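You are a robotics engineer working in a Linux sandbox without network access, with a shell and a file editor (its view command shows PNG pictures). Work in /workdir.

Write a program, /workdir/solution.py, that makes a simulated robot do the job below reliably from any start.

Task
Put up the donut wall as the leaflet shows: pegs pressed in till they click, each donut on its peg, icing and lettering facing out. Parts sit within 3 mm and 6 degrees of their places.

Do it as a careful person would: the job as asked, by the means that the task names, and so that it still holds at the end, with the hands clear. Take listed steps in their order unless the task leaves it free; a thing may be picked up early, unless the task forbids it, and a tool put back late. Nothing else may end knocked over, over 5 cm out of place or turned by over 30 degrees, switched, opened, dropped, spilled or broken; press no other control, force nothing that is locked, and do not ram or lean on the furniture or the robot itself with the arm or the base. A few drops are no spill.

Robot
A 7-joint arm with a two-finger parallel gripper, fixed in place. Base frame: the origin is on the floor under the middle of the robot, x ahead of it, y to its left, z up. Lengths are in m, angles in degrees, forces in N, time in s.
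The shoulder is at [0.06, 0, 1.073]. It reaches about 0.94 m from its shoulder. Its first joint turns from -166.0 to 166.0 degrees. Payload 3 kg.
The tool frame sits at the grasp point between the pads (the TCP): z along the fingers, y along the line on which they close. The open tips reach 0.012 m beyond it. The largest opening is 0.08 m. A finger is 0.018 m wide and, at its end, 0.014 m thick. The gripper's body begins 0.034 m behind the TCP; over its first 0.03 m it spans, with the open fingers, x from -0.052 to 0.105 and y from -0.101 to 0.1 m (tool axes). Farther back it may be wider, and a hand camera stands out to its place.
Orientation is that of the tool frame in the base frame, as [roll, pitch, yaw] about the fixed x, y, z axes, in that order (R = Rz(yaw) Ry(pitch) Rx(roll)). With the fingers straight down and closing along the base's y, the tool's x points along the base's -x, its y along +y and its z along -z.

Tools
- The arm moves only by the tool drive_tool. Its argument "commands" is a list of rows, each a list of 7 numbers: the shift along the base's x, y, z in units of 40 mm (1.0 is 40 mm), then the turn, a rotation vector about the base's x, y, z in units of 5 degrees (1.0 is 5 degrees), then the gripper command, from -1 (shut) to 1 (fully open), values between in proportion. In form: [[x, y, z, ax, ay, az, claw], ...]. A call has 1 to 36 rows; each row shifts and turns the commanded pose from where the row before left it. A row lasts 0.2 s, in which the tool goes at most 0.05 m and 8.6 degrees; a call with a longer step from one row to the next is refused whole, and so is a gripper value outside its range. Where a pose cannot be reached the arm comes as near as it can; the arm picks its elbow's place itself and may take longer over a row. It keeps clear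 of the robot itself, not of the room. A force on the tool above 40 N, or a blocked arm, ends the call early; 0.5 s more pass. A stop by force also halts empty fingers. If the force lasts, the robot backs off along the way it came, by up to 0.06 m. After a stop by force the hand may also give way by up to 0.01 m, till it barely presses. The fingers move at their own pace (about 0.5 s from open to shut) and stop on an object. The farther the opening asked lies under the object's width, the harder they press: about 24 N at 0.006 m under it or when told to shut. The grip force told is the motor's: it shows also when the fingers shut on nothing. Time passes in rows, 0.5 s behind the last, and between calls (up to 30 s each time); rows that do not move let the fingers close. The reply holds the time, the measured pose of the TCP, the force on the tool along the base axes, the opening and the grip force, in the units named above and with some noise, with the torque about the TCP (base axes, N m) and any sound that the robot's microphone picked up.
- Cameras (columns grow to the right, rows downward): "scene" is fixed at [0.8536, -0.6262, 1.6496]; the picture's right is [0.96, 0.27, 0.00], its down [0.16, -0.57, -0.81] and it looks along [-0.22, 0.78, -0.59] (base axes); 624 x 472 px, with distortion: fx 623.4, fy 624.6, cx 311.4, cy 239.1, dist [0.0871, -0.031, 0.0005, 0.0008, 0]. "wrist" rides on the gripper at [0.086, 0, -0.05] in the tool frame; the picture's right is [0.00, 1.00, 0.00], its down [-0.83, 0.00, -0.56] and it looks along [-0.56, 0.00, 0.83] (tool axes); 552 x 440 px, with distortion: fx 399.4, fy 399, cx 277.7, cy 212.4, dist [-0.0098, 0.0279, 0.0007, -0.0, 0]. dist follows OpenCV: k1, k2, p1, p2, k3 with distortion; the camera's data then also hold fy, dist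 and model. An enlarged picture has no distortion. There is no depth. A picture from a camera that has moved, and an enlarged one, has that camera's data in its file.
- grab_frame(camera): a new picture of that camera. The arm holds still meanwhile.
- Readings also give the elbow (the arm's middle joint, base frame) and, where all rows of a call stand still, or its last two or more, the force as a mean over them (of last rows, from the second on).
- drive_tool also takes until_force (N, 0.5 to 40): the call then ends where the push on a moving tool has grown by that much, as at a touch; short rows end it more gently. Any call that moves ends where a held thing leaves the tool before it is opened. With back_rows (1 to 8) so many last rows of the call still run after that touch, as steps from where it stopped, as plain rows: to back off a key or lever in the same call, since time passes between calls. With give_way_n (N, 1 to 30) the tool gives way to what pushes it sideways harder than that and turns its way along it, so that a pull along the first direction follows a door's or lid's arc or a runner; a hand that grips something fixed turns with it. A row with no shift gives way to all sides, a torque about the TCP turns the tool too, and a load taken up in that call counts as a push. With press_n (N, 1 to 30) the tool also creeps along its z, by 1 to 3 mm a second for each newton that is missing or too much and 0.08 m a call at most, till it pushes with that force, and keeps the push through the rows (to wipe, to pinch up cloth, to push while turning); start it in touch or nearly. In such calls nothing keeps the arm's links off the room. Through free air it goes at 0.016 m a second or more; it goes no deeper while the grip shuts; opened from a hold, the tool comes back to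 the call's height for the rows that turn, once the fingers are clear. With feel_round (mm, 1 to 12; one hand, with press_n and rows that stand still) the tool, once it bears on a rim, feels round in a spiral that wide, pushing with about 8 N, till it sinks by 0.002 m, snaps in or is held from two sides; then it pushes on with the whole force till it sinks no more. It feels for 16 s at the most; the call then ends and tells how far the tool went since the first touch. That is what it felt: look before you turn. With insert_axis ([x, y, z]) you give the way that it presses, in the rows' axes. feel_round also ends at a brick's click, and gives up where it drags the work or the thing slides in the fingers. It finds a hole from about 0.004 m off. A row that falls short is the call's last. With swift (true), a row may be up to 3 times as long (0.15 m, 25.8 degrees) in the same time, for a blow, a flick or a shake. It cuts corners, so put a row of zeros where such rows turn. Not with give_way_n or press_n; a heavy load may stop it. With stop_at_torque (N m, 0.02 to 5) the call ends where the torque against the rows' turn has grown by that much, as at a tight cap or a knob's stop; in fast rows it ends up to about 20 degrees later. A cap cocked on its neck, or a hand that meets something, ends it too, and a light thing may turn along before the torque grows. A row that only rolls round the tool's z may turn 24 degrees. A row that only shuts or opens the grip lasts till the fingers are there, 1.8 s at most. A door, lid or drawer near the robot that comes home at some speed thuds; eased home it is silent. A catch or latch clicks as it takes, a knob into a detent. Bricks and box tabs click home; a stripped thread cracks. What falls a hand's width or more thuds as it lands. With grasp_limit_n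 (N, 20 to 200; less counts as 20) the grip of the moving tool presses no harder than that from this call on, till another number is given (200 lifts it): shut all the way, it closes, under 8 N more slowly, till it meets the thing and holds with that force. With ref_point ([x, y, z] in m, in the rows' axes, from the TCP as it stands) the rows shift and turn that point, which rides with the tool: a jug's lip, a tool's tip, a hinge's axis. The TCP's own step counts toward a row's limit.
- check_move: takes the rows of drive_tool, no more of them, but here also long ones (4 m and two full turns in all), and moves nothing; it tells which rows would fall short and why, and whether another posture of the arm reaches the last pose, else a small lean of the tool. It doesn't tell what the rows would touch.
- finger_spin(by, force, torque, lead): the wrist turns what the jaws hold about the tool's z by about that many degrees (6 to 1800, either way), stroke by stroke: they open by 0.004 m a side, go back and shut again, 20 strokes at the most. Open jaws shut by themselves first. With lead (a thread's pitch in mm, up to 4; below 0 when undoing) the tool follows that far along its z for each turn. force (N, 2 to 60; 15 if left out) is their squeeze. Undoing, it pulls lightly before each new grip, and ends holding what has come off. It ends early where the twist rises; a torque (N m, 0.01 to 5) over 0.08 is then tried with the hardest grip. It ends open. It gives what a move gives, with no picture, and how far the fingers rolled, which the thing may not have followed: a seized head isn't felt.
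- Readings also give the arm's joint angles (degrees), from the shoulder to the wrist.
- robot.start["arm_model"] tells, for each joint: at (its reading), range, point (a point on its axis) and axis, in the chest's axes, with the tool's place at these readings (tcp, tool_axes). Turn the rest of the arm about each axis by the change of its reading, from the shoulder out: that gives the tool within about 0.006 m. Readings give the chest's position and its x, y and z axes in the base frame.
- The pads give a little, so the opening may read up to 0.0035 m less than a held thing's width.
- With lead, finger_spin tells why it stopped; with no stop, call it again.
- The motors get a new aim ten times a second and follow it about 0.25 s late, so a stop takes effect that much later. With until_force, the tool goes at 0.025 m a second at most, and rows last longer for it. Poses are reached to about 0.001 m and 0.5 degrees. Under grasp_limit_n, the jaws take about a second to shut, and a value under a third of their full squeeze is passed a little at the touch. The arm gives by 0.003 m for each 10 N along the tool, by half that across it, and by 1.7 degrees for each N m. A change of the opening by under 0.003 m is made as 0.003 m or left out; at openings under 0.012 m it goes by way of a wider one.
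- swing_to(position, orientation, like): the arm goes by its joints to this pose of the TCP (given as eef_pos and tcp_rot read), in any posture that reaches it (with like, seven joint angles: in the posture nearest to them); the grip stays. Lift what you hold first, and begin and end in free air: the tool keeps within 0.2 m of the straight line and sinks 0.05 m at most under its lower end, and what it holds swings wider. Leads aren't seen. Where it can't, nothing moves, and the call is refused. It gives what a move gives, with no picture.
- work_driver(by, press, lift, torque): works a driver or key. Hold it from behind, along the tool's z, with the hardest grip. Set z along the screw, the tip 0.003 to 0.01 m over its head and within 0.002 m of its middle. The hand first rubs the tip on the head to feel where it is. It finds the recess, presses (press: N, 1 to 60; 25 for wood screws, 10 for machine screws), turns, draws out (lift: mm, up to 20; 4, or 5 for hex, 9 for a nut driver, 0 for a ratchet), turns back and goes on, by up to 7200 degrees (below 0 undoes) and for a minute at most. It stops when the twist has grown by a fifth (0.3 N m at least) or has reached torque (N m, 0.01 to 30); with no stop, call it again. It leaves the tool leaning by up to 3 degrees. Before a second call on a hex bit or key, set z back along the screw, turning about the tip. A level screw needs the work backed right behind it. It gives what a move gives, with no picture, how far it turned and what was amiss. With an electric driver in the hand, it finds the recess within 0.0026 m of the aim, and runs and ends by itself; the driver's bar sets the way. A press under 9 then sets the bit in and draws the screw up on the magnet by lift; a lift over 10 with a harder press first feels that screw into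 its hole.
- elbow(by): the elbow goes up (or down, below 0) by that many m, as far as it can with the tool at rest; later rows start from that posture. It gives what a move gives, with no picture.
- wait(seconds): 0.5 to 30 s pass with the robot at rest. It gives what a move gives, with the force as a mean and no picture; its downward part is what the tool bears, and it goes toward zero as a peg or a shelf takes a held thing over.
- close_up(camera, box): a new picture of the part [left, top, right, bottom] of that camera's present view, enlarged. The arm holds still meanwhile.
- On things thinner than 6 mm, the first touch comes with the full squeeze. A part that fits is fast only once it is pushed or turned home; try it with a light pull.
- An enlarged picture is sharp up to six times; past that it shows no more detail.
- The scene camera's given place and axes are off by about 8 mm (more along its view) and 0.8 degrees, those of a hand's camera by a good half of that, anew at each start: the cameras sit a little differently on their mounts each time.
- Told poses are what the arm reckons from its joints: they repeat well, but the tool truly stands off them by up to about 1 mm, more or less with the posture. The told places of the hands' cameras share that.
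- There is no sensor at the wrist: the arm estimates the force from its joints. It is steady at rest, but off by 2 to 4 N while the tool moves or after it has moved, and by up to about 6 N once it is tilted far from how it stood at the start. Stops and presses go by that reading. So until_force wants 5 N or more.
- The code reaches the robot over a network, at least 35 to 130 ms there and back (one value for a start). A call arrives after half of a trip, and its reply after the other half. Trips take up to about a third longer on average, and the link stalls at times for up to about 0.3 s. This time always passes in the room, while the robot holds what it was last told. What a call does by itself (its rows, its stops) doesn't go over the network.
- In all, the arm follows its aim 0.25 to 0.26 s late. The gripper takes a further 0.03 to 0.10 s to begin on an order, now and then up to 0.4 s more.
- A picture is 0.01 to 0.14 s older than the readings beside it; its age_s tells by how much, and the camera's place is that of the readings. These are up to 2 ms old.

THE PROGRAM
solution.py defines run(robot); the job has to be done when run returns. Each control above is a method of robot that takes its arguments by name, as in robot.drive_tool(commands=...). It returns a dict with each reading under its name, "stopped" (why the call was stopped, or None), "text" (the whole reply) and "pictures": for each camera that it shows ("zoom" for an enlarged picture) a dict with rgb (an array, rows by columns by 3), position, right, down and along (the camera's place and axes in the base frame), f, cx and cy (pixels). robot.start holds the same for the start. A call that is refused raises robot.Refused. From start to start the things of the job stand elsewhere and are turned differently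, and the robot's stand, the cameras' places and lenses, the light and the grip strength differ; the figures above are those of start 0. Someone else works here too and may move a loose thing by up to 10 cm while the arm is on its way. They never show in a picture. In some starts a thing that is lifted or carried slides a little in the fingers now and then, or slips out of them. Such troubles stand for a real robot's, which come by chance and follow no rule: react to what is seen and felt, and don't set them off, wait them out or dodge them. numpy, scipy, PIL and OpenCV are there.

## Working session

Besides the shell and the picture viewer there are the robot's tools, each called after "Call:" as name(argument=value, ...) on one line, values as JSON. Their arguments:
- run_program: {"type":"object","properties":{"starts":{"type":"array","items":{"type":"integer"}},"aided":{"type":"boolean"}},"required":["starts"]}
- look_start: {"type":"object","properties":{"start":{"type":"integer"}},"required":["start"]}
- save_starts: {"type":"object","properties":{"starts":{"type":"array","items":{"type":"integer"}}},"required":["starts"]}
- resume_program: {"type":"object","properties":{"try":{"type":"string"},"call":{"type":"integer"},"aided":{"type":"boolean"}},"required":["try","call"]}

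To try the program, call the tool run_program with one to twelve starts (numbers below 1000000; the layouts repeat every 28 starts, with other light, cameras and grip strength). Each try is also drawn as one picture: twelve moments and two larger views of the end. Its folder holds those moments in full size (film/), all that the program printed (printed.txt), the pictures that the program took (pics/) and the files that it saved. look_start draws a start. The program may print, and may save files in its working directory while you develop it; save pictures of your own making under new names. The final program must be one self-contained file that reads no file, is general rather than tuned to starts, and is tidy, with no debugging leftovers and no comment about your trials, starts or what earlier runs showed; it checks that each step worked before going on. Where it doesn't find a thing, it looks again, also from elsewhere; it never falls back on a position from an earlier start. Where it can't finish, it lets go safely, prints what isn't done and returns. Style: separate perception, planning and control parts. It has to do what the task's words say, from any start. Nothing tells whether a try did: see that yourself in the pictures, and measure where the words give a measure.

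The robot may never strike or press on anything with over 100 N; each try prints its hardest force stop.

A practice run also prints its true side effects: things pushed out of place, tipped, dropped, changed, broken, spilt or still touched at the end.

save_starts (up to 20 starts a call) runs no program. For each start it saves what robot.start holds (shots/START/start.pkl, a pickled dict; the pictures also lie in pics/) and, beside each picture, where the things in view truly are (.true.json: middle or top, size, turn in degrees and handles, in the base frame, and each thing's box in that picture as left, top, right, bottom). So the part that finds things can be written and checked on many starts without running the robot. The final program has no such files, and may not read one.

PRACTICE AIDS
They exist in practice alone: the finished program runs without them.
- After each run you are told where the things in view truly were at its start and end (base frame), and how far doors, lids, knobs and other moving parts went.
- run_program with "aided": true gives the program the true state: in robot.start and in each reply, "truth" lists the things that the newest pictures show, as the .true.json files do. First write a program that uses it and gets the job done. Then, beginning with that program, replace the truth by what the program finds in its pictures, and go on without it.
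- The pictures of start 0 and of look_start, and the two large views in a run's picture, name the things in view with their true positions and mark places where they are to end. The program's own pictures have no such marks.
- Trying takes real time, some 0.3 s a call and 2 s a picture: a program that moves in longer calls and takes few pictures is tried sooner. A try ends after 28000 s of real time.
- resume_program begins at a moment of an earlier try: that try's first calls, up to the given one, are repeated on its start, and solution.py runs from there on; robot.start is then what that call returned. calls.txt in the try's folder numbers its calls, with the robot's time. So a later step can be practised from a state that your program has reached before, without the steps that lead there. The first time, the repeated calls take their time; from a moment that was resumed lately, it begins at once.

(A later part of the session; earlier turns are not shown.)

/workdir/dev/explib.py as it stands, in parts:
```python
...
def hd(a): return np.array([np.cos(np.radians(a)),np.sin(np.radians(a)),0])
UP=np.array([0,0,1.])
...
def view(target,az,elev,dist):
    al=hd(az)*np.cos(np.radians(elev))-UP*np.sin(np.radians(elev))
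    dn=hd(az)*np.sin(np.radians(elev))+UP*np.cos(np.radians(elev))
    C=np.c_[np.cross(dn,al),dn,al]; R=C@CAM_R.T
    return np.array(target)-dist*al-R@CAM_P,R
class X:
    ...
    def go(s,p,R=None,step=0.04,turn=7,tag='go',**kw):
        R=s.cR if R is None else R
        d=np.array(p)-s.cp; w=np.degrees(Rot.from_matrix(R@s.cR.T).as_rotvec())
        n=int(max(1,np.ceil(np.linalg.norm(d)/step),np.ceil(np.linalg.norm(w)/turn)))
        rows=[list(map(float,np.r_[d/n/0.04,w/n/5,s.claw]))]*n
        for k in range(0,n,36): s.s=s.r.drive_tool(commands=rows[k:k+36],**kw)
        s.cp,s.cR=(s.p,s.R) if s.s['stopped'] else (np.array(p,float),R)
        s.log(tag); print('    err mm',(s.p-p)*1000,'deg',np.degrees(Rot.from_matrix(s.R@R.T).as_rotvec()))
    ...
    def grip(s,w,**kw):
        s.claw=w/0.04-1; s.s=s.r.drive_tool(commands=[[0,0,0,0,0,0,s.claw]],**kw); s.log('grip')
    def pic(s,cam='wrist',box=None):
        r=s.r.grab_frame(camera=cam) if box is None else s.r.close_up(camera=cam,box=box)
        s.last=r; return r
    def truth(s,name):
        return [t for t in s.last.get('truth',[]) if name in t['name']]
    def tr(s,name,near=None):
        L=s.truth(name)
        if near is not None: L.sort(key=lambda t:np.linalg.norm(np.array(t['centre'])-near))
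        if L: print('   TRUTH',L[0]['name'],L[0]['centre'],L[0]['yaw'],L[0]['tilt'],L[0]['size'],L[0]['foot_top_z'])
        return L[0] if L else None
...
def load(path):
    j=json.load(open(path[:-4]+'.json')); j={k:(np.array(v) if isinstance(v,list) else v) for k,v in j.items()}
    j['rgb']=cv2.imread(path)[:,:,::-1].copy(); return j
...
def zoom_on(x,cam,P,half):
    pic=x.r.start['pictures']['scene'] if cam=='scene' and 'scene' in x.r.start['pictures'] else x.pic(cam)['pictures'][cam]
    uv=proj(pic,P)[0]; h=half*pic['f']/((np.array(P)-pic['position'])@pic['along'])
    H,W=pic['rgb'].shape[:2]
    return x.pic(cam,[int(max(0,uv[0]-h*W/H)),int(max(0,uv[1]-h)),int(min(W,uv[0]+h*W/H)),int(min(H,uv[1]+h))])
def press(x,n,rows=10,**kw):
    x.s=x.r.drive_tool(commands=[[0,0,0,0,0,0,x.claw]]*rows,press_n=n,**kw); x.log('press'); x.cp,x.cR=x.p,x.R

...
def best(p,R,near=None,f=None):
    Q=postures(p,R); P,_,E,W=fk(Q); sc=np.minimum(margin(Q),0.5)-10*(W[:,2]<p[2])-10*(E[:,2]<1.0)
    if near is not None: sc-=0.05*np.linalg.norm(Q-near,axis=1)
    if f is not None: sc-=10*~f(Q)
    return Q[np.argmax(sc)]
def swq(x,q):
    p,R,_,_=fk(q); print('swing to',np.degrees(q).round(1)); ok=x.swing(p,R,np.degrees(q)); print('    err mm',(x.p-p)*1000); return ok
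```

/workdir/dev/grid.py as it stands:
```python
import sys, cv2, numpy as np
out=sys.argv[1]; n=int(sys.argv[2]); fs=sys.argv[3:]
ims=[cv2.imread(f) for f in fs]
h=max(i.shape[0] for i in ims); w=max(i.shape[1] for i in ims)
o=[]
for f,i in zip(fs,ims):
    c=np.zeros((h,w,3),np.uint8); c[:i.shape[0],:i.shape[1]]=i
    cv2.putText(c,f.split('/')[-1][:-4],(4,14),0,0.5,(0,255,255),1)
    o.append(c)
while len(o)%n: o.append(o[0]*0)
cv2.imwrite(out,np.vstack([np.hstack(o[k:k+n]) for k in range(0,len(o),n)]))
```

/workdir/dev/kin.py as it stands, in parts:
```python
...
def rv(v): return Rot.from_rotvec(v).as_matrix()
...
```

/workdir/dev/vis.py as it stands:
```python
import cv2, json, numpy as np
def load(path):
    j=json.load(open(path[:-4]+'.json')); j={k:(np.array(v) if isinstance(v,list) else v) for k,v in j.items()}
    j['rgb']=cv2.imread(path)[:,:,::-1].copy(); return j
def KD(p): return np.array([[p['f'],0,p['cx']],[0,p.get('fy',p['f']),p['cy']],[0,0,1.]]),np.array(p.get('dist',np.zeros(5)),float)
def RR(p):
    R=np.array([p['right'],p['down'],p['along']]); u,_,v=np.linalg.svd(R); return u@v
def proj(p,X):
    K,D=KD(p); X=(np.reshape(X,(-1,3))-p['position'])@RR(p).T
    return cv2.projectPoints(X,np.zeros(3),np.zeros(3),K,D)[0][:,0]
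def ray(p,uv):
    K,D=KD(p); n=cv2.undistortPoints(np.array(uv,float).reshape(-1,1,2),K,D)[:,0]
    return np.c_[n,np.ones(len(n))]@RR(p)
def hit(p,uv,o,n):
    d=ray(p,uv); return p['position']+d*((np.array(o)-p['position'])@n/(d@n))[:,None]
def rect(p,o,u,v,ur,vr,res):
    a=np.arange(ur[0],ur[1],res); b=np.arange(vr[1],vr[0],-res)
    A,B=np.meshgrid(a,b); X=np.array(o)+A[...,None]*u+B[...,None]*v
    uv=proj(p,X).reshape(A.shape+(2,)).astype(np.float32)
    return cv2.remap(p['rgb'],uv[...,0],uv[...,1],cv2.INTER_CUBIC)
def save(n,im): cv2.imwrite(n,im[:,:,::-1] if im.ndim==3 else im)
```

```bash
cd /workdir; cat > dev/e8.py <<'E'
def run(robot):
    x=X(robot); f=hd(45); l=hd(135); s=0.575*f-0.115*l-0.004*f
    x.claw=-1
    Rh=np.c_[UP,np.cross(f,UP),f]; h=s-0.006*f+[0,0,0.906]
    x.cp=h-0.047*f; x.cR=Rh
    def rep(tag):
        F=np.array(x.s['force']); e=(x.p-h)*1000
        print('   ####',tag,'t',x.s['time'],'cmd %.1f meas %.1f l %.1f z %.1f F %.1f %.1f %.1f'%((x.cp-h)@f*1000,e@f,e@l,e[2],F@f,F@l,F[2]),x.s['torque'],'SNAP' if 'snap' in x.s['text'] else '',x.s['stopped'])
        x.pic(); x.tr('donut peg',x.p); x.tr('peg board')
    x.log=lambda t:None
    R2=rv(l*np.radians(2))@Rh; z=R2[:,2]; print(z)
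    x.go(h-0.047*z+0.0007*UP,R2); rep('pre')
    x.go(h-0.036*z+0.0007*UP,R2,step=0.003); rep('touch')
    press(x,8,feel_round=2); rep('feel'); print(x.s['text'])
    if 'snap' not in x.s['text']:
      for k in range(14):
        x.go(x.cp+0.001*z,x.cR); rep('step')
        if 'snap' in x.s['text']: break
    x.go(x.cp-0.003*f)
    x.grip(0.03); x.go(x.cp-0.08*f); x.pic(); x.tr('donut peg',x.p); x.tr('peg board'); x.tr('foot')
E
cat dev/kin.py dev/explib.py dev/e8.py > solution.py
```

```text
(no output)
```

Call:
resume_program(try="009_start16", call=89, aided=true)

```text
start 16: the program ran to its end; ended at 113 s after 10 calls; force stops 0; side effects: none; picture: runs/012_start16/film.png
truly, at the start (base frame, m): peg board middle [0.206, 0.624, 0.856], turned 43.0 degrees; donut sign middle [0.301, 0.288, 0.761], turned -57.0 degrees; pink ring donut middle [0.701, 0.143, 0.756], turned -38.0 degrees; brown ring donut middle [0.534, 0.085, 0.757], turned 17.0 degrees; white ring donut middle [0.381, 0.155, 0.75], turned 29.0 degrees; white ring donut middle [0.752, 0.061, 0.755], turned 15.0 degrees; pink ring donut middle [0.609, -0.114, 0.755], turned 158.0 degrees; brown ring donut middle [0.453, 0.012, 0.755], turned -71.0 degrees; donut peg middle [0.27, 0.448, 0.773], turned -41.0 degrees; donut peg middle [0.301, 0.485, 0.773], turned -41.0 degrees; donut peg middle [0.333, 0.521, 0.773], turned -41.0 degrees; donut peg middle [0.306, 0.417, 0.773], turned -41.0 degrees; donut peg middle [0.338, 0.453, 0.773], turned -41.0 degrees; donut peg middle [0.369, 0.49, 0.773], turned -41.0 degrees; slate platter middle [0.605, 0.042, 0.743], turned -39.0 degrees; marble foot middle [0.488, 0.325, 0.756], turned -45.0 degrees
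truly, at the end (base frame, m): peg board middle [0.485, 0.322, 0.856], turned -45.0 degrees; donut sign middle [0.485, 0.322, 0.969], turned -45.0 degrees; pink ring donut middle [0.701, 0.143, 0.756], turned -38.0 degrees; brown ring donut middle [0.534, 0.085, 0.757], turned 17.0 degrees; white ring donut middle [0.382, 0.156, 0.75], turned 29.0 degrees; white ring donut middle [0.752, 0.061, 0.755], turned 15.0 degrees; pink ring donut middle [0.609, -0.114, 0.755], turned 158.0 degrees; brown ring donut middle [0.453, 0.012, 0.755], turned -71.0 degrees; donut peg middle [0.333, 0.521, 0.773], turned -41.0 degrees; donut peg middle [0.469, 0.306, 0.906], turned 135.0 degrees; donut peg middle [0.338, 0.453, 0.773], turned -41.0 degrees; donut peg middle [0.369, 0.49, 0.773], turned -41.0 degrees; marble foot middle [0.488, 0.325, 0.756], turned -45.0 degrees; peg holder middle [0.319, 0.469, 0.748], turned -41.0 degrees; slate platter middle [0.605, 0.042, 0.743], turned -39.0 degrees; donut wall leaflet middle [0.788, 0.292, 0.873], turned -47.0 degrees
[ 0.7067  0.7067 -0.0349]
    err mm [-0.4188 -0.5843 -0.4403] deg [ 0.2038 -0.2206  0.0002]
   #### pre t 104.1 cmd -47.0 meas -47.7 l -0.1 z 1.9 F 1.5 1.2 -1.4 [0.43, -0.19, -0.18]  None
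   TRUTH donut peg [0.459, 0.296, 0.906] 135.0 88 [0.012, 0.012, 0.051] [0.9, 0.913]
   TRUTH peg board [0.486, 0.322, 0.856] -45.0 90 [0.26, 0.216, 0.012] [0.748, 0.964]
    err mm [-0.3923 -0.9577 -0.2564] deg [ 0.2118 -0.2125 -0.2   ]
   #### touch t 105.7 cmd -36.0 meas -36.9 l -0.4 z 1.7 F 0.1 -1.1 -0.8 [0.35, -0.23, -0.12]  None
   TRUTH donut peg [0.467, 0.304, 0.906] 135.0 89 [0.012, 0.012, 0.051] [0.9, 0.913]
   TRUTH peg board [0.488, 0.324, 0.856] -45.0 88 [0.26, 0.216, 0.012] [0.748, 0.964]
   #### feel t 109.9 cmd -28.9 meas -28.9 l -1.0 z 2.5 F -0.7 -0.8 0.2 [0.39, -0.22, -0.12] SNAP stopped in row 10: it sank and bears again, or is held from two sides; the commanded pose is now the measured one
   TRUTH donut peg [0.473, 0.309, 0.907] 135.0 89 [0.012, 0.012, 0.051] [0.9, 0.913]
   TRUTH peg board [0.488, 0.324, 0.856] -45.0 88 [0.26, 0.216, 0.012] [0.748, 0.964]
time: 109.9
eef_pos: [0.4611, 0.297, 0.9085]
tcp_rot: [-178.4, -88.3, 43.7]
force: [0.1, -1.1, 0.2]
mean force: [-2.2, -3.58, 0.46]
torque: [0.39, -0.22, -0.12]
opening: 0.012
grip_force: 42.6
joint angles: [115.4, -79.5, -111.1, 149.9, 147.5, 43.2, -62.8]
elbow: [0.2649, -0.2529, 1.101]
joints allow a turn about the tool's z of: [200.0, -200.0]
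the tool went since the first touch: [0.0054, 0.0044, 0.0003]
chest position: [-0.0001, -0.0, 1.0729]
chest axes: [[1.0, 0.0, 0.0001], [0.0, 1.0, 0.0001], [-0.0001, -0.0001, 1.0]]
heard: snap
stopped in row 10: it sank and bears again, or is held from two sides; the commanded pose is now the measured one
    err mm [ 0.5213  0.7213 -0.5   ] deg [-0.0086 -0.0082  0.0002]
    err mm [0.8899 0.3899 0.1   ] deg [-0.0234 -0.0228  0.1005]
   TRUTH donut peg [0.469, 0.306, 0.906] 135.0 90 [0.012, 0.012, 0.051] [0.9, 0.912]
   TRUTH peg board [0.485, 0.322, 0.856] -45.0 90 [0.26, 0.216, 0.012] [0.748, 0.964]
   TRUTH marble foot [0.488, 0.325, 0.756] -45.0 0 [0.29, 0.14, 0.032] [0.74, 0.772]
```

```bash
cd /workdir; cat > dev/t5.py <<'E'
import pickle, json, glob, numpy as np
np.set_printoptions(precision=3,suppress=True,linewidth=200)
for s in range(28):
    st=pickle.load(open(f'shots/{s}/start.pkl','rb'))
    T=[]
    for f in glob.glob(f'shots/{s}/pics/*.true.json'):
        j=json.load(open(f)); T+= j if isinstance(j,list) else j.get('things',j)
    seen={}
    for t in T: seen[(t['name'],tuple(t['centre']))]=t
    T=list(seen.values())
    ft=[t for t in T if 'foot' in t['name']]
    if not ft: print(s,'nofoot'); continue
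    ft=ft[0]; a=np.radians(ft['yaw']%180-90); f=np.array([np.cos(a),np.sin(a),0]); l=np.array([-f[1],f[0],0]); o=np.array(ft['centre'])
    loc=lambda c:(np.array([(np.array(c)-o)@f,(np.array(c)-o)@l])*1000).round().astype(int).tolist()
    out=[]
    for n in ('leaflet','peg board','sign','peg holder','slate'):
        for t in T:
            if n in t['name']: out.append('%s %s %d'%(n[:6],loc(t['centre']),(t['yaw']-np.degrees(a)+90+180)%360-180))
    print(s,np.degrees(a).round(),'eef',st['eef_pos'],st['tcp_rot'][2],'chest',st['chest position'][2],'sh',loc([0.06,0,0]),'|',' | '.join(out))
    if s==0: print(set(t['name'] for t in T)); print([t for t in T if 'leaflet' in t['name']])
E
python dev/t5.py
```

```text
0 nofoot
1 nofoot
2 nofoot
3 nofoot
4 nofoot
5 nofoot
6 45.0 eef [0.3601, 0.3043, 1.0564] 179.9 chest 1.0731 sh [-633, -28] | peg bo [-32, 438] 122 | sign [88, 235] -103 | peg ho [-193, 204] -4 | slate [-124, -292] -3
7 nofoot
8 0.0 eef [0.3922, 0.1074, 1.1041] -180.0 chest 1.0729 sh [-565, -135] | peg bo [-11, 425] 68 | sign [80, 289] 129
9 45.0 eef [0.4193, 0.3478, 1.0169] 180.0 chest 1.0731 sh [-733, -27] | peg bo [-129, 407] 92 | sign [134, 182] -3 | peg ho [-181, 144] 2
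10 45.0 eef [0.4131, 0.1893, 1.0852] 179.9 chest 1.0729 sh [-583, -78] | peg bo [-74, 363] 93 | sign [-78, 493] -128 | slate [-65, -320] -13
11 nofoot
12 45.0 eef [0.4778, 0.2292, 1.1044] 180.0 chest 1.0728 sh [-583, -78] | peg bo [-141, 385] 108 | sign [129, 213] 157 | slate [-67, -303] -4
13 45.0 eef [0.3686, 0.3781, 1.0363] -180.0 chest 1.0728 sh [-733, 72] | peg bo [12, 441] 102 | sign [8, 199] 93 | peg ho [-175, 213] 31
14 nofoot
15 45.0 eef [0.2907, 0.3884, 1.1158] -180.0 chest 1.0729 sh [-682, -77] | peg bo [-59, 377] 72 | sign [-139, 497] 83 | peg ho [-91, 243] 11
16 45.0 eef [0.4691, 0.018, 1.0488] -180.0 chest 1.0729 sh [-532, 73] | peg bo [12, 411] 88 | sign [-158, 106] -12 | slate [-117, -283] 6
17 nofoot
18 nofoot
19 nofoot
20 nofoot
21 nofoot
22 nofoot
23 nofoot
24 nofoot
25 45.0 eef [0.3645, 0.4252, 1.0088] 180.0 chest 1.0728 sh [-683, 23] | peg bo [-28, 443] 65 | sign [158, 225] -31 | peg ho [-71, 204] 1
26 nofoot
27 nofoot
```

View /workdir/dev/m6.png

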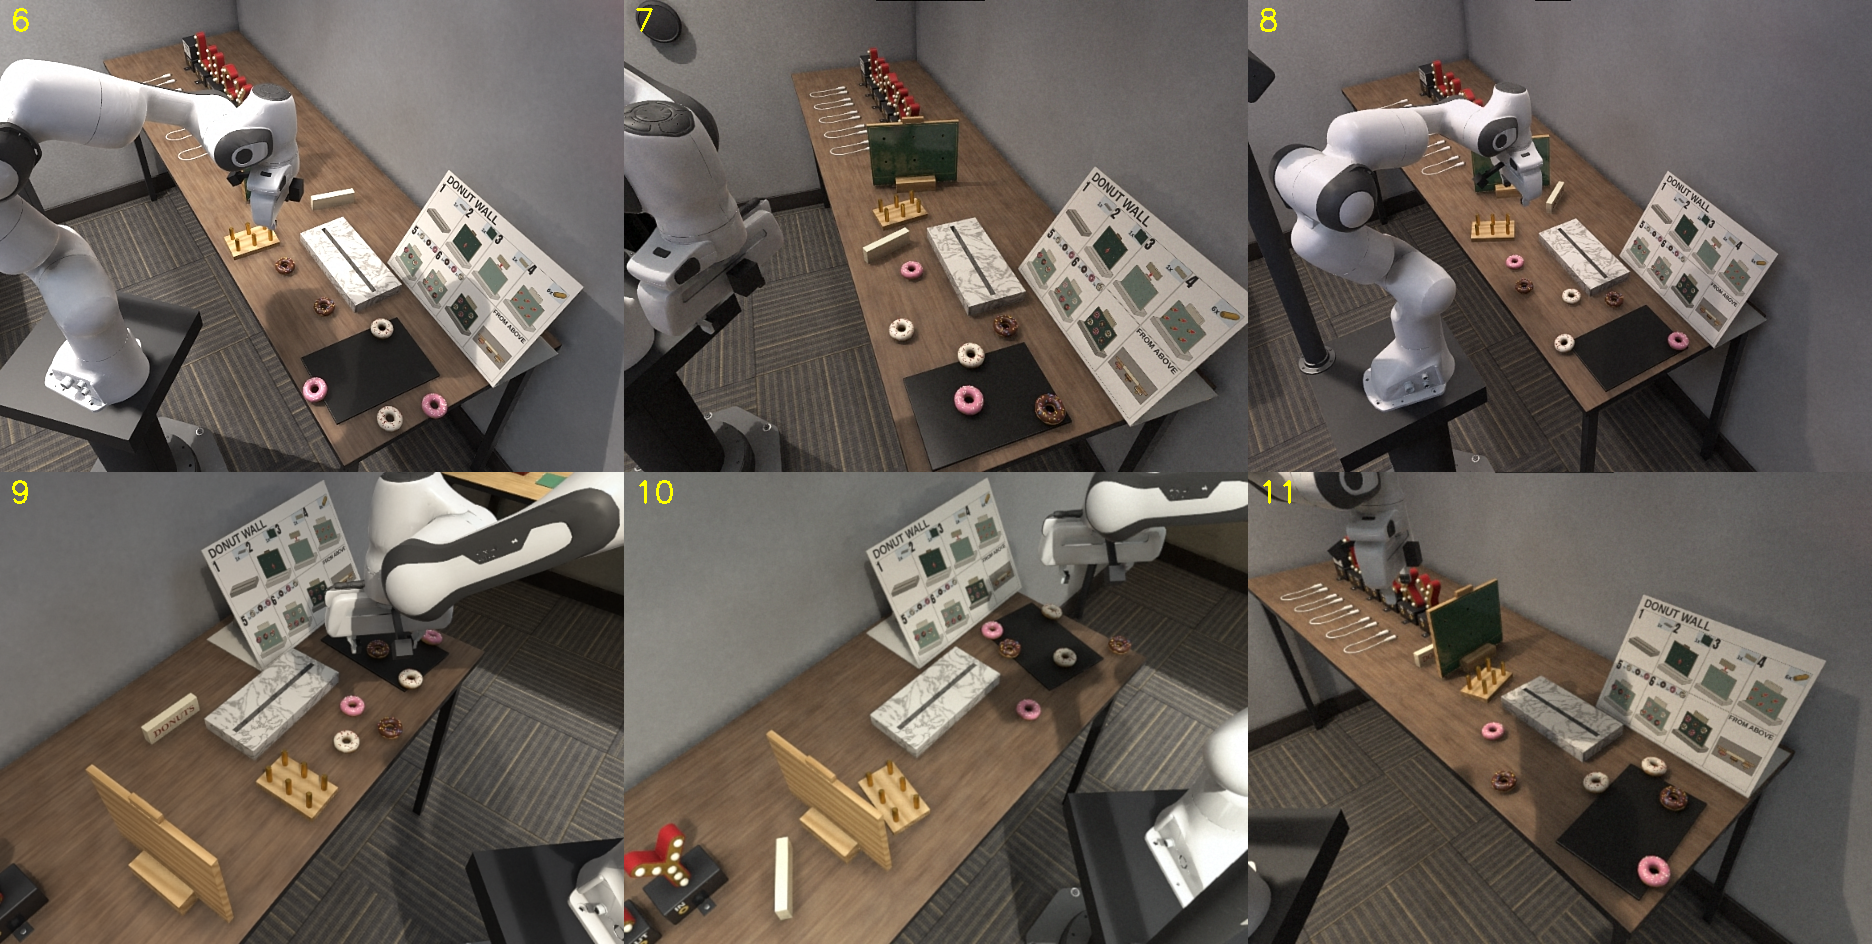

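```bash
cd /workdir; cat > dev/e9.py <<'E'
import json
def run(robot):
    x=X(robot); T={}
    x.log=lambda t:None
    def keep():
        for t in x.last.get('truth',[]): T[(t['name'],tuple(np.round(t['centre'],2)))]=t
    x.last=robot.start; keep()
    x.go(x.p+[0,0,1.15-x.p[2]],x.R)
    for az in (40,5,70,95):
        p,R=view(np.array([0.06,0,0.74])+0.6*hd(az),az,76,0.58)
        q=best(p,R,np.radians([az,-20,0,110,0,60,0])); swq(x,q); x.pic(); keep()
        if az==5:
            L=[t for t in T.values() if 'leaflet' in t['name']]
            if L:
                c=np.array(L[0]['centre']); a=np.degrees(np.arctan2(c[1],c[0]-0.06))
                p,R=view(c,a,45,0.52); q=best(p,R,x.q); swq(x,q); x.pic(); keep(); zoom_on(x,'wrist',c-[0,0,0.05],0.09)
    json.dump(list(T.values()),open('truth.json','w'))
E
cat dev/kin.py dev/explib.py dev/vis.py dev/e9.py > solution.py; grep -n "def proj" solution.py
```

```text
119:def proj(p,X):
157:def proj(p,X):
```

Call:
run_program(starts=[0,1,2,3,4,5,6,7,8,9], aided=true)

```text
start 0: the program ran to its end; ended at 11 s after 9 calls; force stops 0; side effects: none; picture: runs/013_start0/film.png
truly, at the start (base frame, m): peg board middle [0.288, 0.704, 0.856], turned 53.0 degrees; donut sign middle [0.388, 0.487, 0.761], turned -115.0 degrees; pink ring donut middle [0.651, 0.188, 0.757], turned -165.0 degrees; brown ring donut middle [0.484, 0.397, 0.75], turned 59.0 degrees; white ring donut middle [0.552, 0.312, 0.75], turned 124.0 degrees; white ring donut middle [0.888, 0.199, 0.755], turned 115.0 degrees; pink ring donut middle [0.749, 0.347, 0.756], turned 39.0 degrees; brown ring donut middle [0.772, 0.106, 0.757], turned -83.0 degrees; donut peg middle [0.26, 0.556, 0.773], turned -45.0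 degrees; donut peg middle [0.294, 0.59, 0.773], turned -45.0 degrees; donut peg middle [0.328, 0.624, 0.773], turned -45.0 degrees; donut peg middle [0.294, 0.522, 0.773], turned -45.0 degrees; donut peg middle [0.328, 0.556, 0.773], turned -45.0 degrees; donut peg middle [0.362, 0.59, 0.773], turned -45.0 degrees; peg holder middle [0.311, 0.573, 0.748], turned -45.0 degrees; board holder middle [0.288, 0.704, 0.757], turned -37.0 degrees
truly, at the end (base frame, m): peg board middle [0.288, 0.704, 0.856], turned 53.0 degrees; donut sign middle [0.388, 0.487, 0.761], turned -115.0 degrees; pink ring donut middle [0.651, 0.188, 0.757], turned -165.0 degrees; brown ring donut middle [0.484, 0.397, 0.75], turned 59.0 degrees; white ring donut middle [0.552, 0.312, 0.75], turned 124.0 degrees; white ring donut middle [0.888, 0.199, 0.755], turned 115.0 degrees; pink ring donut middle [0.749, 0.347, 0.756], turned 39.0 degrees; brown ring donut middle [0.772, 0.106, 0.757], turned -83.0 degrees; donut peg middle [0.26, 0.556, 0.773], turned -45.0 degrees; donut peg middle [0.294, 0.59, 0.773], turned -45.0 degrees; donut peg middle [0.328, 0.624, 0.773], turned -45.0 degrees; donut peg middle [0.294, 0.522, 0.773], turned -45.0 degrees; donut peg middle [0.328, 0.556, 0.773], turned -45.0 degrees; donut peg middle [0.362, 0.59, 0.773], turned -45.0 degrees
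    err mm [-0.1 -0.7  0.2] deg [0. 0. 0.]
swing to [ 40.    8.2  -0.   82.6   0.  109.4  -0. ]
    err mm [0.1661 0.1443 0.2618]
swing to [  5.    8.2  -0.   82.6   0.  109.4  -0. ]
    err mm [-0.5304  0.507   0.0618]
swing to [ 70.    8.2  -0.   82.6   0.  109.4  -0. ]
    err mm [ 0.2821 -0.673  -0.0382]
swing to [ 95.    8.2  -0.   82.6   0.  109.4  -0. ]
    err mm [-0.107   0.0696  0.1618]

start 1: the program ran to its end; ended at 11 s after 9 calls; force stops 0; side effects: none; picture: runs/013_start1/film.png
truly, at the start (base frame, m): peg board middle [0.268, 0.648, 0.856], turned 73.0 degrees; donut sign middle [0.45, 0.383, 0.761], turned 55.0 degrees; pink ring donut middle [0.616, 0.108, 0.75], turned -158.0 degrees; brown ring donut middle [0.544, 0.21, 0.75], turned 102.0 degrees; white ring donut middle [0.555, 0.352, 0.75], turned -109.0 degrees; white ring donut middle [0.857, 0.29, 0.756], turned 139.0 degrees; pink ring donut middle [0.78, -0.002, 0.75], turned -151.0 degrees; brown ring donut middle [0.72, 0.256, 0.756], turned -131.0 degrees; donut peg middle [0.343, 0.438, 0.773], turned -43.0 degrees; donut peg middle [0.376, 0.473, 0.773], turned -43.0 degrees; donut peg middle [0.408, 0.508, 0.773], turned -43.0 degrees; donut peg middle [0.379, 0.405, 0.773], turned -43.0 degrees; donut peg middle [0.411, 0.441, 0.773], turned -43.0 degrees; donut peg middle [0.444, 0.476, 0.773], turned -43.0 degrees; peg holder middle [0.394, 0.457, 0.748], turned -43.0 degrees
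truly, at the end (base frame, m): peg board middle [0.268, 0.648, 0.856], turned 73.0 degrees; donut sign middle [0.45, 0.383, 0.761], turned 55.0 degrees; brown ring donut middle [0.544, 0.21, 0.75], turned 102.0 degrees; white ring donut middle [0.555, 0.352, 0.75], turned -109.0 degrees; donut peg middle [0.343, 0.438, 0.773], turned -43.0 degrees; donut peg middle [0.376, 0.473, 0.773], turned -43.0 degrees; donut peg middle [0.408, 0.508, 0.773], turned -43.0 degrees; donut peg middle [0.379, 0.405, 0.773], turned -43.0 degrees; donut peg middle [0.411, 0.441, 0.773], turned -43.0 degrees; donut peg middle [0.444, 0.476, 0.773], turned -43.0 degrees
    err mm [-0.5 -0.2  0.1] deg [0. 0. 0.]
swing to [ 40.    8.2  -0.   82.6   0.  109.4  -0. ]
    err mm [ 0.0661 -0.2557  0.3618]
swing to [  5.    8.2  -0.   82.6   0.  109.4  -0. ]
    err mm [ 0.2696 -0.493  -0.0382]
swing to [ 70.    8.2  -0.   82.6   0.  109.4  -0. ]
    err mm [-0.5179 -0.173   0.4618]
swing to [ 95.    8.2  -0.   82.6   0.  109.4  -0. ]
    err mm [ 0.793  -0.1304 -0.0382]

start 2: the program ran to its end; ended at 10 s after 9 calls; force stops 0; side effects: none; picture: runs/013_start2/film.png
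truly, at the start (base frame, m): peg board middle [0.198, 0.799, 0.856], turned 54.0 degrees; donut sign middle [0.273, 0.677, 0.761], turned 139.0 degrees; pink ring donut middle [0.412, 0.243, 0.75], turned -178.0 degrees; brown ring donut middle [0.517, 0.179, 0.757], turned 157.0 degrees; white ring donut middle [0.395, 0.424, 0.75], turned 110.0 degrees; white ring donut middle [0.809, 0.257, 0.755], turned 10.0 degrees; pink ring donut middle [0.716, 0.301, 0.757], turned -75.0 degrees; brown ring donut middle [0.718, 0.167, 0.757], turned -26.0 degrees; donut peg middle [0.209, 0.473, 0.773], turned -17.0 degrees; donut peg middle [0.223, 0.519, 0.773], turned -17.0 degrees; donut peg middle [0.237, 0.565, 0.773], turned -17.0 degrees; donut peg middle [0.255, 0.459, 0.773], turned -17.0 degrees; donut peg middle [0.269, 0.505, 0.773], turned -17.0 degrees; donut peg middle [0.283, 0.551, 0.773], turned -17.0 degrees; peg holder middle [0.246, 0.512, 0.748], turned -17.0 degrees
truly, at the end (base frame, m): peg board middle [0.198, 0.799, 0.856], turned 54.0 degrees; donut sign middle [0.273, 0.677, 0.761], turned 139.0 degrees; pink ring donut middle [0.412, 0.243, 0.75], turned -178.0 degrees; brown ring donut middle [0.517, 0.179, 0.757], turned 157.0 degrees; white ring donut middle [0.395, 0.424, 0.75], turned 110.0 degrees; white ring donut middle [0.809, 0.257, 0.755], turned 10.0 degrees; pink ring donut middle [0.716, 0.301, 0.757], turned -75.0 degrees; brown ring donut middle [0.718, 0.167, 0.757], turned -26.0 degrees; donut peg middle [0.209, 0.473, 0.773], turned -17.0 degrees; donut peg middle [0.223, 0.519, 0.773], turned -17.0 degrees; donut peg middle [0.237, 0.565, 0.773], turned -17.0 degrees; donut peg middle [0.255, 0.459, 0.773], turned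 -17.0 degrees; donut peg middle [0.269, 0.505, 0.773], turned -17.0 degrees; donut peg middle [0.283, 0.551, 0.773], turned -17.0 degrees
    err mm [-0.2 -0.4  0.2] deg [ 0.1  0.  -0. ]
swing to [ 40.    8.2  -0.   82.6   0.  109.4  -0. ]
    err mm [-0.1339 -0.4557 -0.0382]
swing to [  5.    8.2  -0.   82.6   0.  109.4  -0. ]
    err mm [-0.0304 -0.393  -0.0382]
swing to [ 70.    8.2  -0.   82.6   0.  109.4  -0. ]
    err mm [-0.4179  0.027  -0.1382]
swing to [ 95.    8.2  -0.   82.6   0.  109.4  -0. ]
    err mm [-0.107   0.3696 -0.4382]

start 3: the program ran to its end; ended at 11 s after 9 calls; force stops 0; side effects: none; picture: runs/013_start3/film.png
truly, at the start (base frame, m): peg board middle [0.328, 0.576, 0.856], turned 25.0 degrees; donut sign middle [0.435, 0.193, 0.761], turned -48.0 degrees; pink ring donut middle [0.615, 0.026, 0.75], turned 102.0 degrees; brown ring donut middle [0.819, 0.127, 0.755], turned 104.0 degrees; white ring donut middle [0.905, -0.076, 0.75], turned 44.0 degrees; white ring donut middle [0.843, -0.025, 0.757], turned -132.0 degrees; pink ring donut middle [0.781, -0.177, 0.754], turned -65.0 degrees; brown ring donut middle [0.515, 0.104, 0.75], turned 172.0 degrees; donut peg middle [0.276, 0.347, 0.773], turned -48.0 degrees; donut peg middle [0.311, 0.379, 0.773], turned -48.0 degrees; donut peg middle [0.347, 0.412, 0.773], turned -48.0 degrees; donut peg middle [0.308, 0.311, 0.773], turned -48.0 degrees; donut peg middle [0.344, 0.344, 0.773], turned -48.0 degrees; donut peg middle [0.379, 0.376, 0.773], turned -48.0 degrees; peg holder middle [0.328, 0.361, 0.748], turned -48.0 degrees; board holder middle [0.328, 0.576, 0.757], turned -65.0 degrees
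truly, at the end (base frame, m): peg board middle [0.328, 0.576, 0.856], turned 25.0 degrees; donut sign middle [0.435, 0.193, 0.761], turned -48.0 degrees; pink ring donut middle [0.615, 0.026, 0.75], turned 102.0 degrees; brown ring donut middle [0.819, 0.127, 0.755], turned 104.0 degrees; white ring donut middle [0.905, -0.076, 0.75], turned 44.0 degrees; white ring donut middle [0.843, -0.025, 0.757], turned -132.0 degrees; pink ring donut middle [0.781, -0.177, 0.754], turned -65.0 degrees; brown ring donut middle [0.515, 0.104, 0.75], turned 172.0 degrees; donut peg middle [0.276, 0.347, 0.773], turned -48.0 degrees; donut peg middle [0.311, 0.379, 0.773], turned -48.0 degrees; donut peg middle [0.347, 0.412, 0.773], turned -48.0 degrees; donut peg middle [0.308, 0.311, 0.773], turned -48.0 degrees; donut peg middle [0.344, 0.344, 0.773], turned -48.0 degrees; donut peg middle [0.379, 0.376, 0.773], turned -48.0 degrees
    err mm [ 0.1 -0.1 -0.1] deg [0. 0. 0.]
swing to [ 40.    8.2  -0.   82.6   0.  109.4  -0. ]
    err mm [-0.3339  0.1443 -0.2382]
swing to [  5.    8.2  -0.   82.6   0.  109.4  -0. ]
    err mm [ 0.2696  0.707  -0.1382]
swing to [ 70.    8.2  -0.   82.6   0.  109.4  -0. ]
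    err mm [ 0.5821  0.027  -0.1382]
swing to [ 95.    8.2  -0.   82.6   0.  109.4  -0. ]
    err mm [ 0.293  -0.2304  0.1618]

start 4: the program ran to its end; ended at 11 s after 9 calls; force stops 0; side effects: none; picture: runs/013_start4/film.png
truly, at the start (base frame, m): peg board middle [0.249, 0.651, 0.856], turned 42.0 degrees; donut sign middle [0.458, 0.685, 0.761], turned 129.0 degrees; pink ring donut middle [0.922, 0.195, 0.757], turned 101.0 degrees; brown ring donut middle [0.492, 0.322, 0.75], turned -128.0 degrees; white ring donut middle [0.592, 0.235, 0.75], turned 162.0 degrees; white ring donut middle [0.781, 0.197, 0.757], turned 153.0 degrees; pink ring donut middle [0.819, 0.301, 0.757], turned -97.0 degrees; brown ring donut middle [0.852, 0.124, 0.757], turned 146.0 degrees; donut peg middle [0.284, 0.537, 0.773], turned -54.0 degrees; donut peg middle [0.322, 0.565, 0.773], turned -54.0 degrees; donut peg middle [0.361, 0.594, 0.773], turned -54.0 degrees; donut peg middle [0.312, 0.498, 0.773], turned -54.0 degrees; donut peg middle [0.351, 0.527, 0.773], turned -54.0 degrees; donut peg middle [0.389, 0.555, 0.773], turned -54.0 degrees
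truly, at the end (base frame, m): peg board middle [0.249, 0.651, 0.856], turned 42.0 degrees; donut sign middle [0.458, 0.685, 0.761], turned 129.0 degrees; pink ring donut middle [0.922, 0.195, 0.757], turned 101.0 degrees; brown ring donut middle [0.492, 0.322, 0.75], turned -128.0 degrees; white ring donut middle [0.592, 0.235, 0.75], turned 162.0 degrees; white ring donut middle [0.781, 0.197, 0.757], turned 153.0 degrees; pink ring donut middle [0.819, 0.301, 0.757], turned -97.0 degrees; brown ring donut middle [0.852, 0.124, 0.757], turned 146.0 degrees; donut peg middle [0.284, 0.537, 0.773], turned -54.0 degrees; donut peg middle [0.322, 0.565, 0.773], turned -54.0 degrees; donut peg middle [0.361, 0.594, 0.773], turned -54.0 degrees; donut peg middle [0.312, 0.498, 0.773], turned -54.0 degrees; donut peg middle [0.351, 0.527, 0.773], turned -54.0 degrees; donut peg middle [0.389, 0.555, 0.773], turned -54.0 degrees
    err mm [-0.1 -0.1 -0.4] deg [0. 0. 0.]
swing to [ 40.    8.2  -0.   82.6   0.  109.4  -0. ]
    err mm [0.2661 0.2443 0.8618]
swing to [  5.    8.2  -0.   82.6   0.  109.4  -0. ]
    err mm [-0.5304  0.507  -0.1382]
swing to [ 70.    8.2  -0.   82.6   0.  109.4  -0. ]
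    err mm [ 0.7821 -0.373   0.3618]
swing to [ 95.    8.2  -0.   82.6   0.  109.4  -0. ]
    err mm [-0.007  -0.1304  0.4618]

start 5: the program ran to its end; ended at 10 s after 9 calls; force stops 0; side effects: none; picture: runs/013_start5/film.png
truly, at the start (base frame, m): peg board middle [0.158, 0.712, 0.856], turned 35.0 degrees; donut sign middle [0.328, 0.691, 0.761], turned -71.0 degrees; pink ring donut middle [0.475, 0.267, 0.75], turned 158.0 degrees; brown ring donut middle [0.828, 0.171, 0.75], turned -4.0 degrees; white ring donut middle [0.546, 0.131, 0.757], turned 169.0 degrees; white ring donut middle [0.696, 0.19, 0.757], turned -70.0 degrees; pink ring donut middle [0.423, 0.204, 0.75], turned -141.0 degrees; brown ring donut middle [0.38, 0.333, 0.75], turned -104.0 degrees; donut peg middle [0.161, 0.541, 0.773], turned -61.0 degrees; donut peg middle [0.204, 0.565, 0.773], turned -61.0 degrees; donut peg middle [0.246, 0.588, 0.773], turned -61.0 degrees; donut peg middle [0.185, 0.499, 0.773], turned -61.0 degrees; donut peg middle [0.227, 0.523, 0.773], turned -61.0 degrees; donut peg middle [0.269, 0.546, 0.773], turned -61.0 degrees; slate platter middle [0.635, 0.15, 0.743], turned -48.0 degrees
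truly, at the end (base frame, m): peg board middle [0.158, 0.712, 0.856], turned 35.0 degrees; donut sign middle [0.328, 0.691, 0.761], turned -71.0 degrees; pink ring donut middle [0.475, 0.267, 0.75], turned 158.0 degrees; brown ring donut middle [0.828, 0.171, 0.75], turned -4.0 degrees; white ring donut middle [0.546, 0.131, 0.757], turned 169.0 degrees; white ring donut middle [0.696, 0.19, 0.757], turned -70.0 degrees; pink ring donut middle [0.423, 0.204, 0.75], turned -141.0 degrees; brown ring donut middle [0.38, 0.333, 0.75], turned -104.0 degrees; donut peg middle [0.161, 0.541, 0.773], turned -61.0 degrees; donut peg middle [0.204, 0.565, 0.773], turned -61.0 degrees; donut peg middle [0.246, 0.588, 0.773], turned -61.0 degrees; donut peg middle [0.185, 0.499, 0.773], turned -61.0 degrees; donut peg middle [0.227, 0.523, 0.773], turned -61.0 degrees; donut peg middle [0.269, 0.546, 0.773], turned -61.0 degrees
    err mm [-0.3  0.   0. ] deg [0. 0. 0.]
swing to [ 40.    8.2  -0.   82.6   0.  109.4  -0. ]
    err mm [ 0.0661  0.0443 -0.2382]
swing to [  5.    8.2  -0.   82.6   0.  109.4  -0. ]
    err mm [ 0.2696 -0.393  -0.0382]
swing to [ 70.    8.2  -0.   82.6   0.  109.4  -0. ]
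    err mm [-0.6179  0.227   0.2618]
swing to [ 95.    8.2  -0.   82.6   0.  109.4  -0. ]
    err mm [-0.707   0.1696  0.0618]

start 6: the program ran to its end; ended at 10 s after 9 calls; force stops 0; side effects: none; picture: runs/013_start6/film.png
truly, at the start (base frame, m): peg board middle [0.156, 0.754, 0.856], turned 77.0 degrees; donut sign middle [0.384, 0.695, 0.761], turned -148.0 degrees; pink ring donut middle [0.506, 0.076, 0.756], turned -32.0 degrees; brown ring donut middle [0.328, 0.407, 0.75], turned 63.0 degrees; white ring donut middle [0.675, 0.058, 0.75], turned 79.0 degrees; white ring donut middle [0.616, 0.275, 0.757], turned 173.0 degrees; pink ring donut middle [0.761, 0.114, 0.75], turned -153.0 degrees; brown ring donut middle [0.465, 0.304, 0.75], turned 151.0 degrees; donut peg middle [0.155, 0.462, 0.773], turned -49.0 degrees; donut peg middle [0.192, 0.493, 0.773], turned -49.0 degrees; donut peg middle [0.187, 0.425, 0.773], turned -49.0 degrees; donut peg middle [0.223, 0.457, 0.773], turned -49.0 degrees; donut peg middle [0.259, 0.488, 0.773], turned -49.0 degrees; marble foot middle [0.488, 0.467, 0.756], turned -45.0 degrees; peg holder middle [0.207, 0.475, 0.748], turned -49.0 degrees; slate platter middle [0.607, 0.173, 0.743], turned -48.0 degrees
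truly, at the end (base frame, m): peg board middle [0.156, 0.754, 0.856], turned 77.0 degrees; donut sign middle [0.384, 0.695, 0.761], turned -148.0 degrees; pink ring donut middle [0.506, 0.076, 0.756], turned -32.0 degrees; brown ring donut middle [0.328, 0.407, 0.75], turned 63.0 degrees; white ring donut middle [0.675, 0.058, 0.75], turned 79.0 degrees; white ring donut middle [0.616, 0.275, 0.757], turned 173.0 degrees; pink ring donut middle [0.761, 0.114, 0.75], turned -153.0 degrees; brown ring donut middle [0.465, 0.304, 0.75], turned 151.0 degrees; donut peg middle [0.155, 0.462, 0.773], turned -49.0 degrees; donut peg middle [0.192, 0.493, 0.773], turned -49.0 degrees; donut peg middle [0.228, 0.524, 0.773], turned -49.0 degrees; donut peg middle [0.187, 0.425, 0.773], turned -49.0 degrees; donut peg middle [0.223, 0.457, 0.773], turned -49.0 degrees; donut peg middle [0.259, 0.488, 0.773], turned -49.0 degrees
    err mm [-0.3 -0.3  0.1] deg [0. 0. 0.]
swing to [ 40.    8.2  -0.   82.6   0.  109.4  -0. ]
    err mm [0.3661 0.1443 0.3618]
swing to [  5.    8.2  -0.   82.6   0.  109.4  -0. ]
    err mm [-0.6304  0.507  -0.1382]
swing to [ 70.    8.2  -0.   82.6   0.  109.4  -0. ]
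    err mm [-0.9179  1.027  -0.6382]
swing to [ 95.    8.2  -0.   82.6   0.  109.4  -0. ]
    err mm [-0.807   0.9696  0.4618]

start 7: the program ran to its end; ended at 10 s after 9 calls; force stops 0; side effects: none; picture: runs/013_start7/film.png
truly, at the start (base frame, m): peg board middle [0.331, 0.802, 0.856], turned 32.0 degrees; donut sign middle [0.411, 0.495, 0.761], turned -116.0 degrees; pink ring donut middle [0.506, 0.449, 0.75], turned 77.0 degrees; brown ring donut middle [0.769, 0.385, 0.75], turned 43.0 degrees; white ring donut middle [0.572, 0.28, 0.75], turned 44.0 degrees; white ring donut middle [0.731, 0.281, 0.757], turned -164.0 degrees; pink ring donut middle [0.764, 0.189, 0.757], turned 45.0 degrees; brown ring donut middle [0.901, 0.238, 0.757], turned -147.0 degrees; donut peg middle [0.318, 0.619, 0.773], turned -39.0 degrees; donut peg middle [0.348, 0.656, 0.773], turned -39.0 degrees; donut peg middle [0.378, 0.694, 0.773], turned -39.0 degrees; donut peg middle [0.355, 0.589, 0.773], turned -39.0 degrees; donut peg middle [0.386, 0.626, 0.773], turned -39.0 degrees; donut peg middle [0.416, 0.664, 0.773], turned -39.0 degrees
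truly, at the end (base frame, m): peg board middle [0.331, 0.802, 0.856], turned 32.0 degrees; donut sign middle [0.411, 0.495, 0.761], turned -116.0 degrees; pink ring donut middle [0.506, 0.449, 0.75], turned 77.0 degrees; brown ring donut middle [0.769, 0.385, 0.75], turned 43.0 degrees; white ring donut middle [0.572, 0.28, 0.75], turned 44.0 degrees; white ring donut middle [0.731, 0.281, 0.757], turned -164.0 degrees; pink ring donut middle [0.764, 0.189, 0.757], turned 45.0 degrees; brown ring donut middle [0.901, 0.238, 0.757], turned -147.0 degrees; donut peg middle [0.318, 0.619, 0.773], turned -39.0 degrees; donut peg middle [0.348, 0.656, 0.773], turned -39.0 degrees; donut peg middle [0.378, 0.694, 0.773], turned -39.0 degrees; donut peg middle [0.355, 0.589, 0.773], turned -39.0 degrees; donut peg middle [0.386, 0.626, 0.773], turned -39.0 degrees; donut peg middle [0.416, 0.664, 0.773], turned -39.0 degrees
    err mm [-0.1  0.   1. ] deg [ 0.0002 -0.1    -0.    ]
swing to [ 40.    8.2  -0.   82.6   0.  109.4  -0. ]
    err mm [0.0661 0.5443 0.4618]
swing to [  5.    8.2  -0.   82.6   0.  109.4  -0. ]
    err mm [ 0.6696 -1.093  -0.2382]
swing to [ 70.    8.2  -0.   82.6   0.  109.4  -0. ]
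    err mm [-0.3179 -0.073   0.3618]
swing to [ 95.    8.2  -0.   82.6   0.  109.4  -0. ]
    err mm [-0.207  -0.4304  0.0618]

start 8: the program ran to its end; ended at 10 s after 9 calls; force stops 0; side effects: none; picture: runs/013_start8/film.png
truly, at the start (base frame, m): peg board middle [0.614, 0.56, 0.856], turned -22.0 degrees; donut sign middle [0.705, 0.424, 0.761], turned 39.0 degrees; pink ring donut middle [0.436, 0.22, 0.75], turned -118.0 degrees; brown ring donut middle [0.41, 0.115, 0.75], turned 63.0 degrees; white ring donut middle [0.395, -0.126, 0.755], turned 30.0 degrees; white ring donut middle [0.505, 0.011, 0.75], turned -165.0 degrees; pink ring donut middle [0.654, -0.277, 0.757], turned -165.0 degrees; brown ring donut middle [0.601, -0.063, 0.75], turned 111.0 degrees; donut peg middle [0.419, 0.432, 0.773], turned -119.0 degrees; donut peg middle [0.461, 0.409, 0.773], turned -119.0 degrees; donut peg middle [0.503, 0.386, 0.773], turned -119.0 degrees; donut peg middle [0.396, 0.39, 0.773], turned -119.0 degrees; donut peg middle [0.438, 0.367, 0.773], turned -119.0 degrees; donut peg middle [0.48, 0.344, 0.773], turned -119.0 degrees; marble foot middle [0.625, 0.135, 0.756], turned -90.0 degrees
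truly, at the end (base frame, m): peg board middle [0.614, 0.56, 0.856], turned -22.0 degrees; donut sign middle [0.705, 0.424, 0.761], turned 39.0 degrees; pink ring donut middle [0.436, 0.22, 0.75], turned -118.0 degrees; brown ring donut middle [0.41, 0.115, 0.75], turned 63.0 degrees; white ring donut middle [0.395, -0.126, 0.755], turned 30.0 degrees; white ring donut middle [0.505, 0.011, 0.75], turned -165.0 degrees; pink ring donut middle [0.654, -0.277, 0.757], turned -165.0 degrees; brown ring donut middle [0.601, -0.063, 0.75], turned 111.0 degrees; donut peg middle [0.419, 0.432, 0.773], turned -119.0 degrees; donut peg middle [0.461, 0.409, 0.773], turned -119.0 degrees; donut peg middle [0.503, 0.386, 0.773], turned -119.0 degrees; donut peg middle [0.396, 0.39, 0.773], turned -119.0 degrees; donut peg middle [0.438, 0.367, 0.773], turned -119.0 degrees; donut peg middle [0.48, 0.344, 0.773], turned -119.0 degrees
    err mm [-0.3 -0.1 -0.3] deg [0. 0. 0.]
swing to [ 40.    8.2  -0.   82.6   0.  109.4  -0. ]
    err mm [ 0.1661  0.4443 -0.0382]
swing to [  5.    8.2  -0.   82.6   0.  109.4  -0. ]
    err mm [-0.0304 -0.293   0.5618]
swing to [ 70.    8.2  -0.   82.6   0.  109.4  -0. ]
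    err mm [-0.5179  0.527  -0.2382]
swing to [ 95.    8.2  -0.   82.6   0.  109.4  -0. ]
    err mm [1.393  0.2696 0.1618]

start 9: the program ran to its end; ended at 11 s after 9 calls; force stops 0; side effects: none; picture: runs/013_start9/film.png
truly, at the start (base frame, m): peg board middle [0.18, 0.734, 0.856], turned 47.0 degrees; donut sign middle [0.525, 0.76, 0.761], turned -48.0 degrees; pink ring donut middle [0.724, 0.136, 0.756], turned 18.0 degrees; brown ring donut middle [0.451, 0.3, 0.75], turned -32.0 degrees; white ring donut middle [0.425, 0.398, 0.75], turned -132.0 degrees; white ring donut middle [0.585, 0.223, 0.757], turned 33.0 degrees; pink ring donut middle [0.523, 0.368, 0.75], turned -92.0 degrees; brown ring donut middle [0.695, 0.276, 0.757], turned 120.0 degrees; donut peg middle [0.278, 0.493, 0.773], turned -43.0 degrees; donut peg middle [0.311, 0.527, 0.773], turned -43.0 degrees; donut peg middle [0.344, 0.562, 0.773], turned -43.0 degrees; donut peg middle [0.313, 0.46, 0.773], turned -43.0 degrees; donut peg middle [0.346, 0.494, 0.773], turned -43.0 degrees; donut peg middle [0.379, 0.529, 0.773], turned -43.0 degrees; peg holder middle [0.329, 0.511, 0.748], turned -43.0 degrees; marble foot middle [0.559, 0.537, 0.756], turned -45.0 degrees
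truly, at the end (base frame, m): peg board middle [0.18, 0.734, 0.856], turned 47.0 degrees; donut sign middle [0.525, 0.76, 0.761], turned -48.0 degrees; white ring donut middle [0.425, 0.398, 0.75], turned -132.0 degrees; donut peg middle [0.278, 0.493, 0.773], turned -43.0 degrees; donut peg middle [0.311, 0.527, 0.773], turned -43.0 degrees; donut peg middle [0.344, 0.562, 0.773], turned -43.0 degrees; donut peg middle [0.313, 0.46, 0.773], turned -43.0 degrees; donut peg middle [0.346, 0.494, 0.773], turned -43.0 degrees; donut peg middle [0.379, 0.529, 0.773], turned -43.0 degrees
    err mm [-0.5 -0.5  0.8] deg [-0.  -0.1  0. ]
swing to [ 40.    8.2  -0.   82.6   0.  109.4  -0. ]
    err mm [ 0.1661  0.2443 -0.5382]
swing to [  5.    8.2  -0.   82.6   0.  109.4  -0. ]
    err mm [-0.2304  1.107  -0.4382]
swing to [ 70.    8.2  -0.   82.6   0.  109.4  -0. ]
    err mm [ 0.3821 -0.173   0.3618]
swing to [ 95.    8.2  -0.   82.6   0.  109.4  -0. ]
    err mm [ 0.093  -0.3304 -0.3382]
```

```bash
cd /workdir; ls runs/013_start0 runs/013_start0/pics; python dev/grid.py dev/g.png 4 runs/013_start0/pics/*wrist.png runs/013_start8/pics/*wrist.png runs/013_start9/pics/*wrist.png; python - <<'E'
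import json
for s in range(10):
    T=json.load(open(f'runs/013_start{s}/truth.json')); print(s,sorted(set(t['name'] for t in T)-{'donut peg','pink ring donut','brown ring donut','white ring donut','peg board','donut sign'}),len(T))
E
```

```text
runs/013_start0:
calls.txt
film
film.png
pics
printed.txt
solution.py
truth.json

runs/013_start0/pics:
000_scene.json
000_scene.png
000_wrist.json
000_wrist.png
003_wrist.json
003_wrist.png
006_wrist.json
006_wrist.png
008_wrist.json
008_wrist.png
010_wrist.json
010_wrist.png
0 ['board holder', 'peg holder'] 16
1 ['peg holder'] 15
2 ['peg holder'] 15
3 ['board holder', 'peg holder'] 16
4 [] 14
5 ['slate platter'] 15
6 ['marble foot', 'peg holder', 'slate platter'] 17
7 [] 14
8 ['marble foot'] 15
9 ['marble foot', 'peg holder'] 16
```

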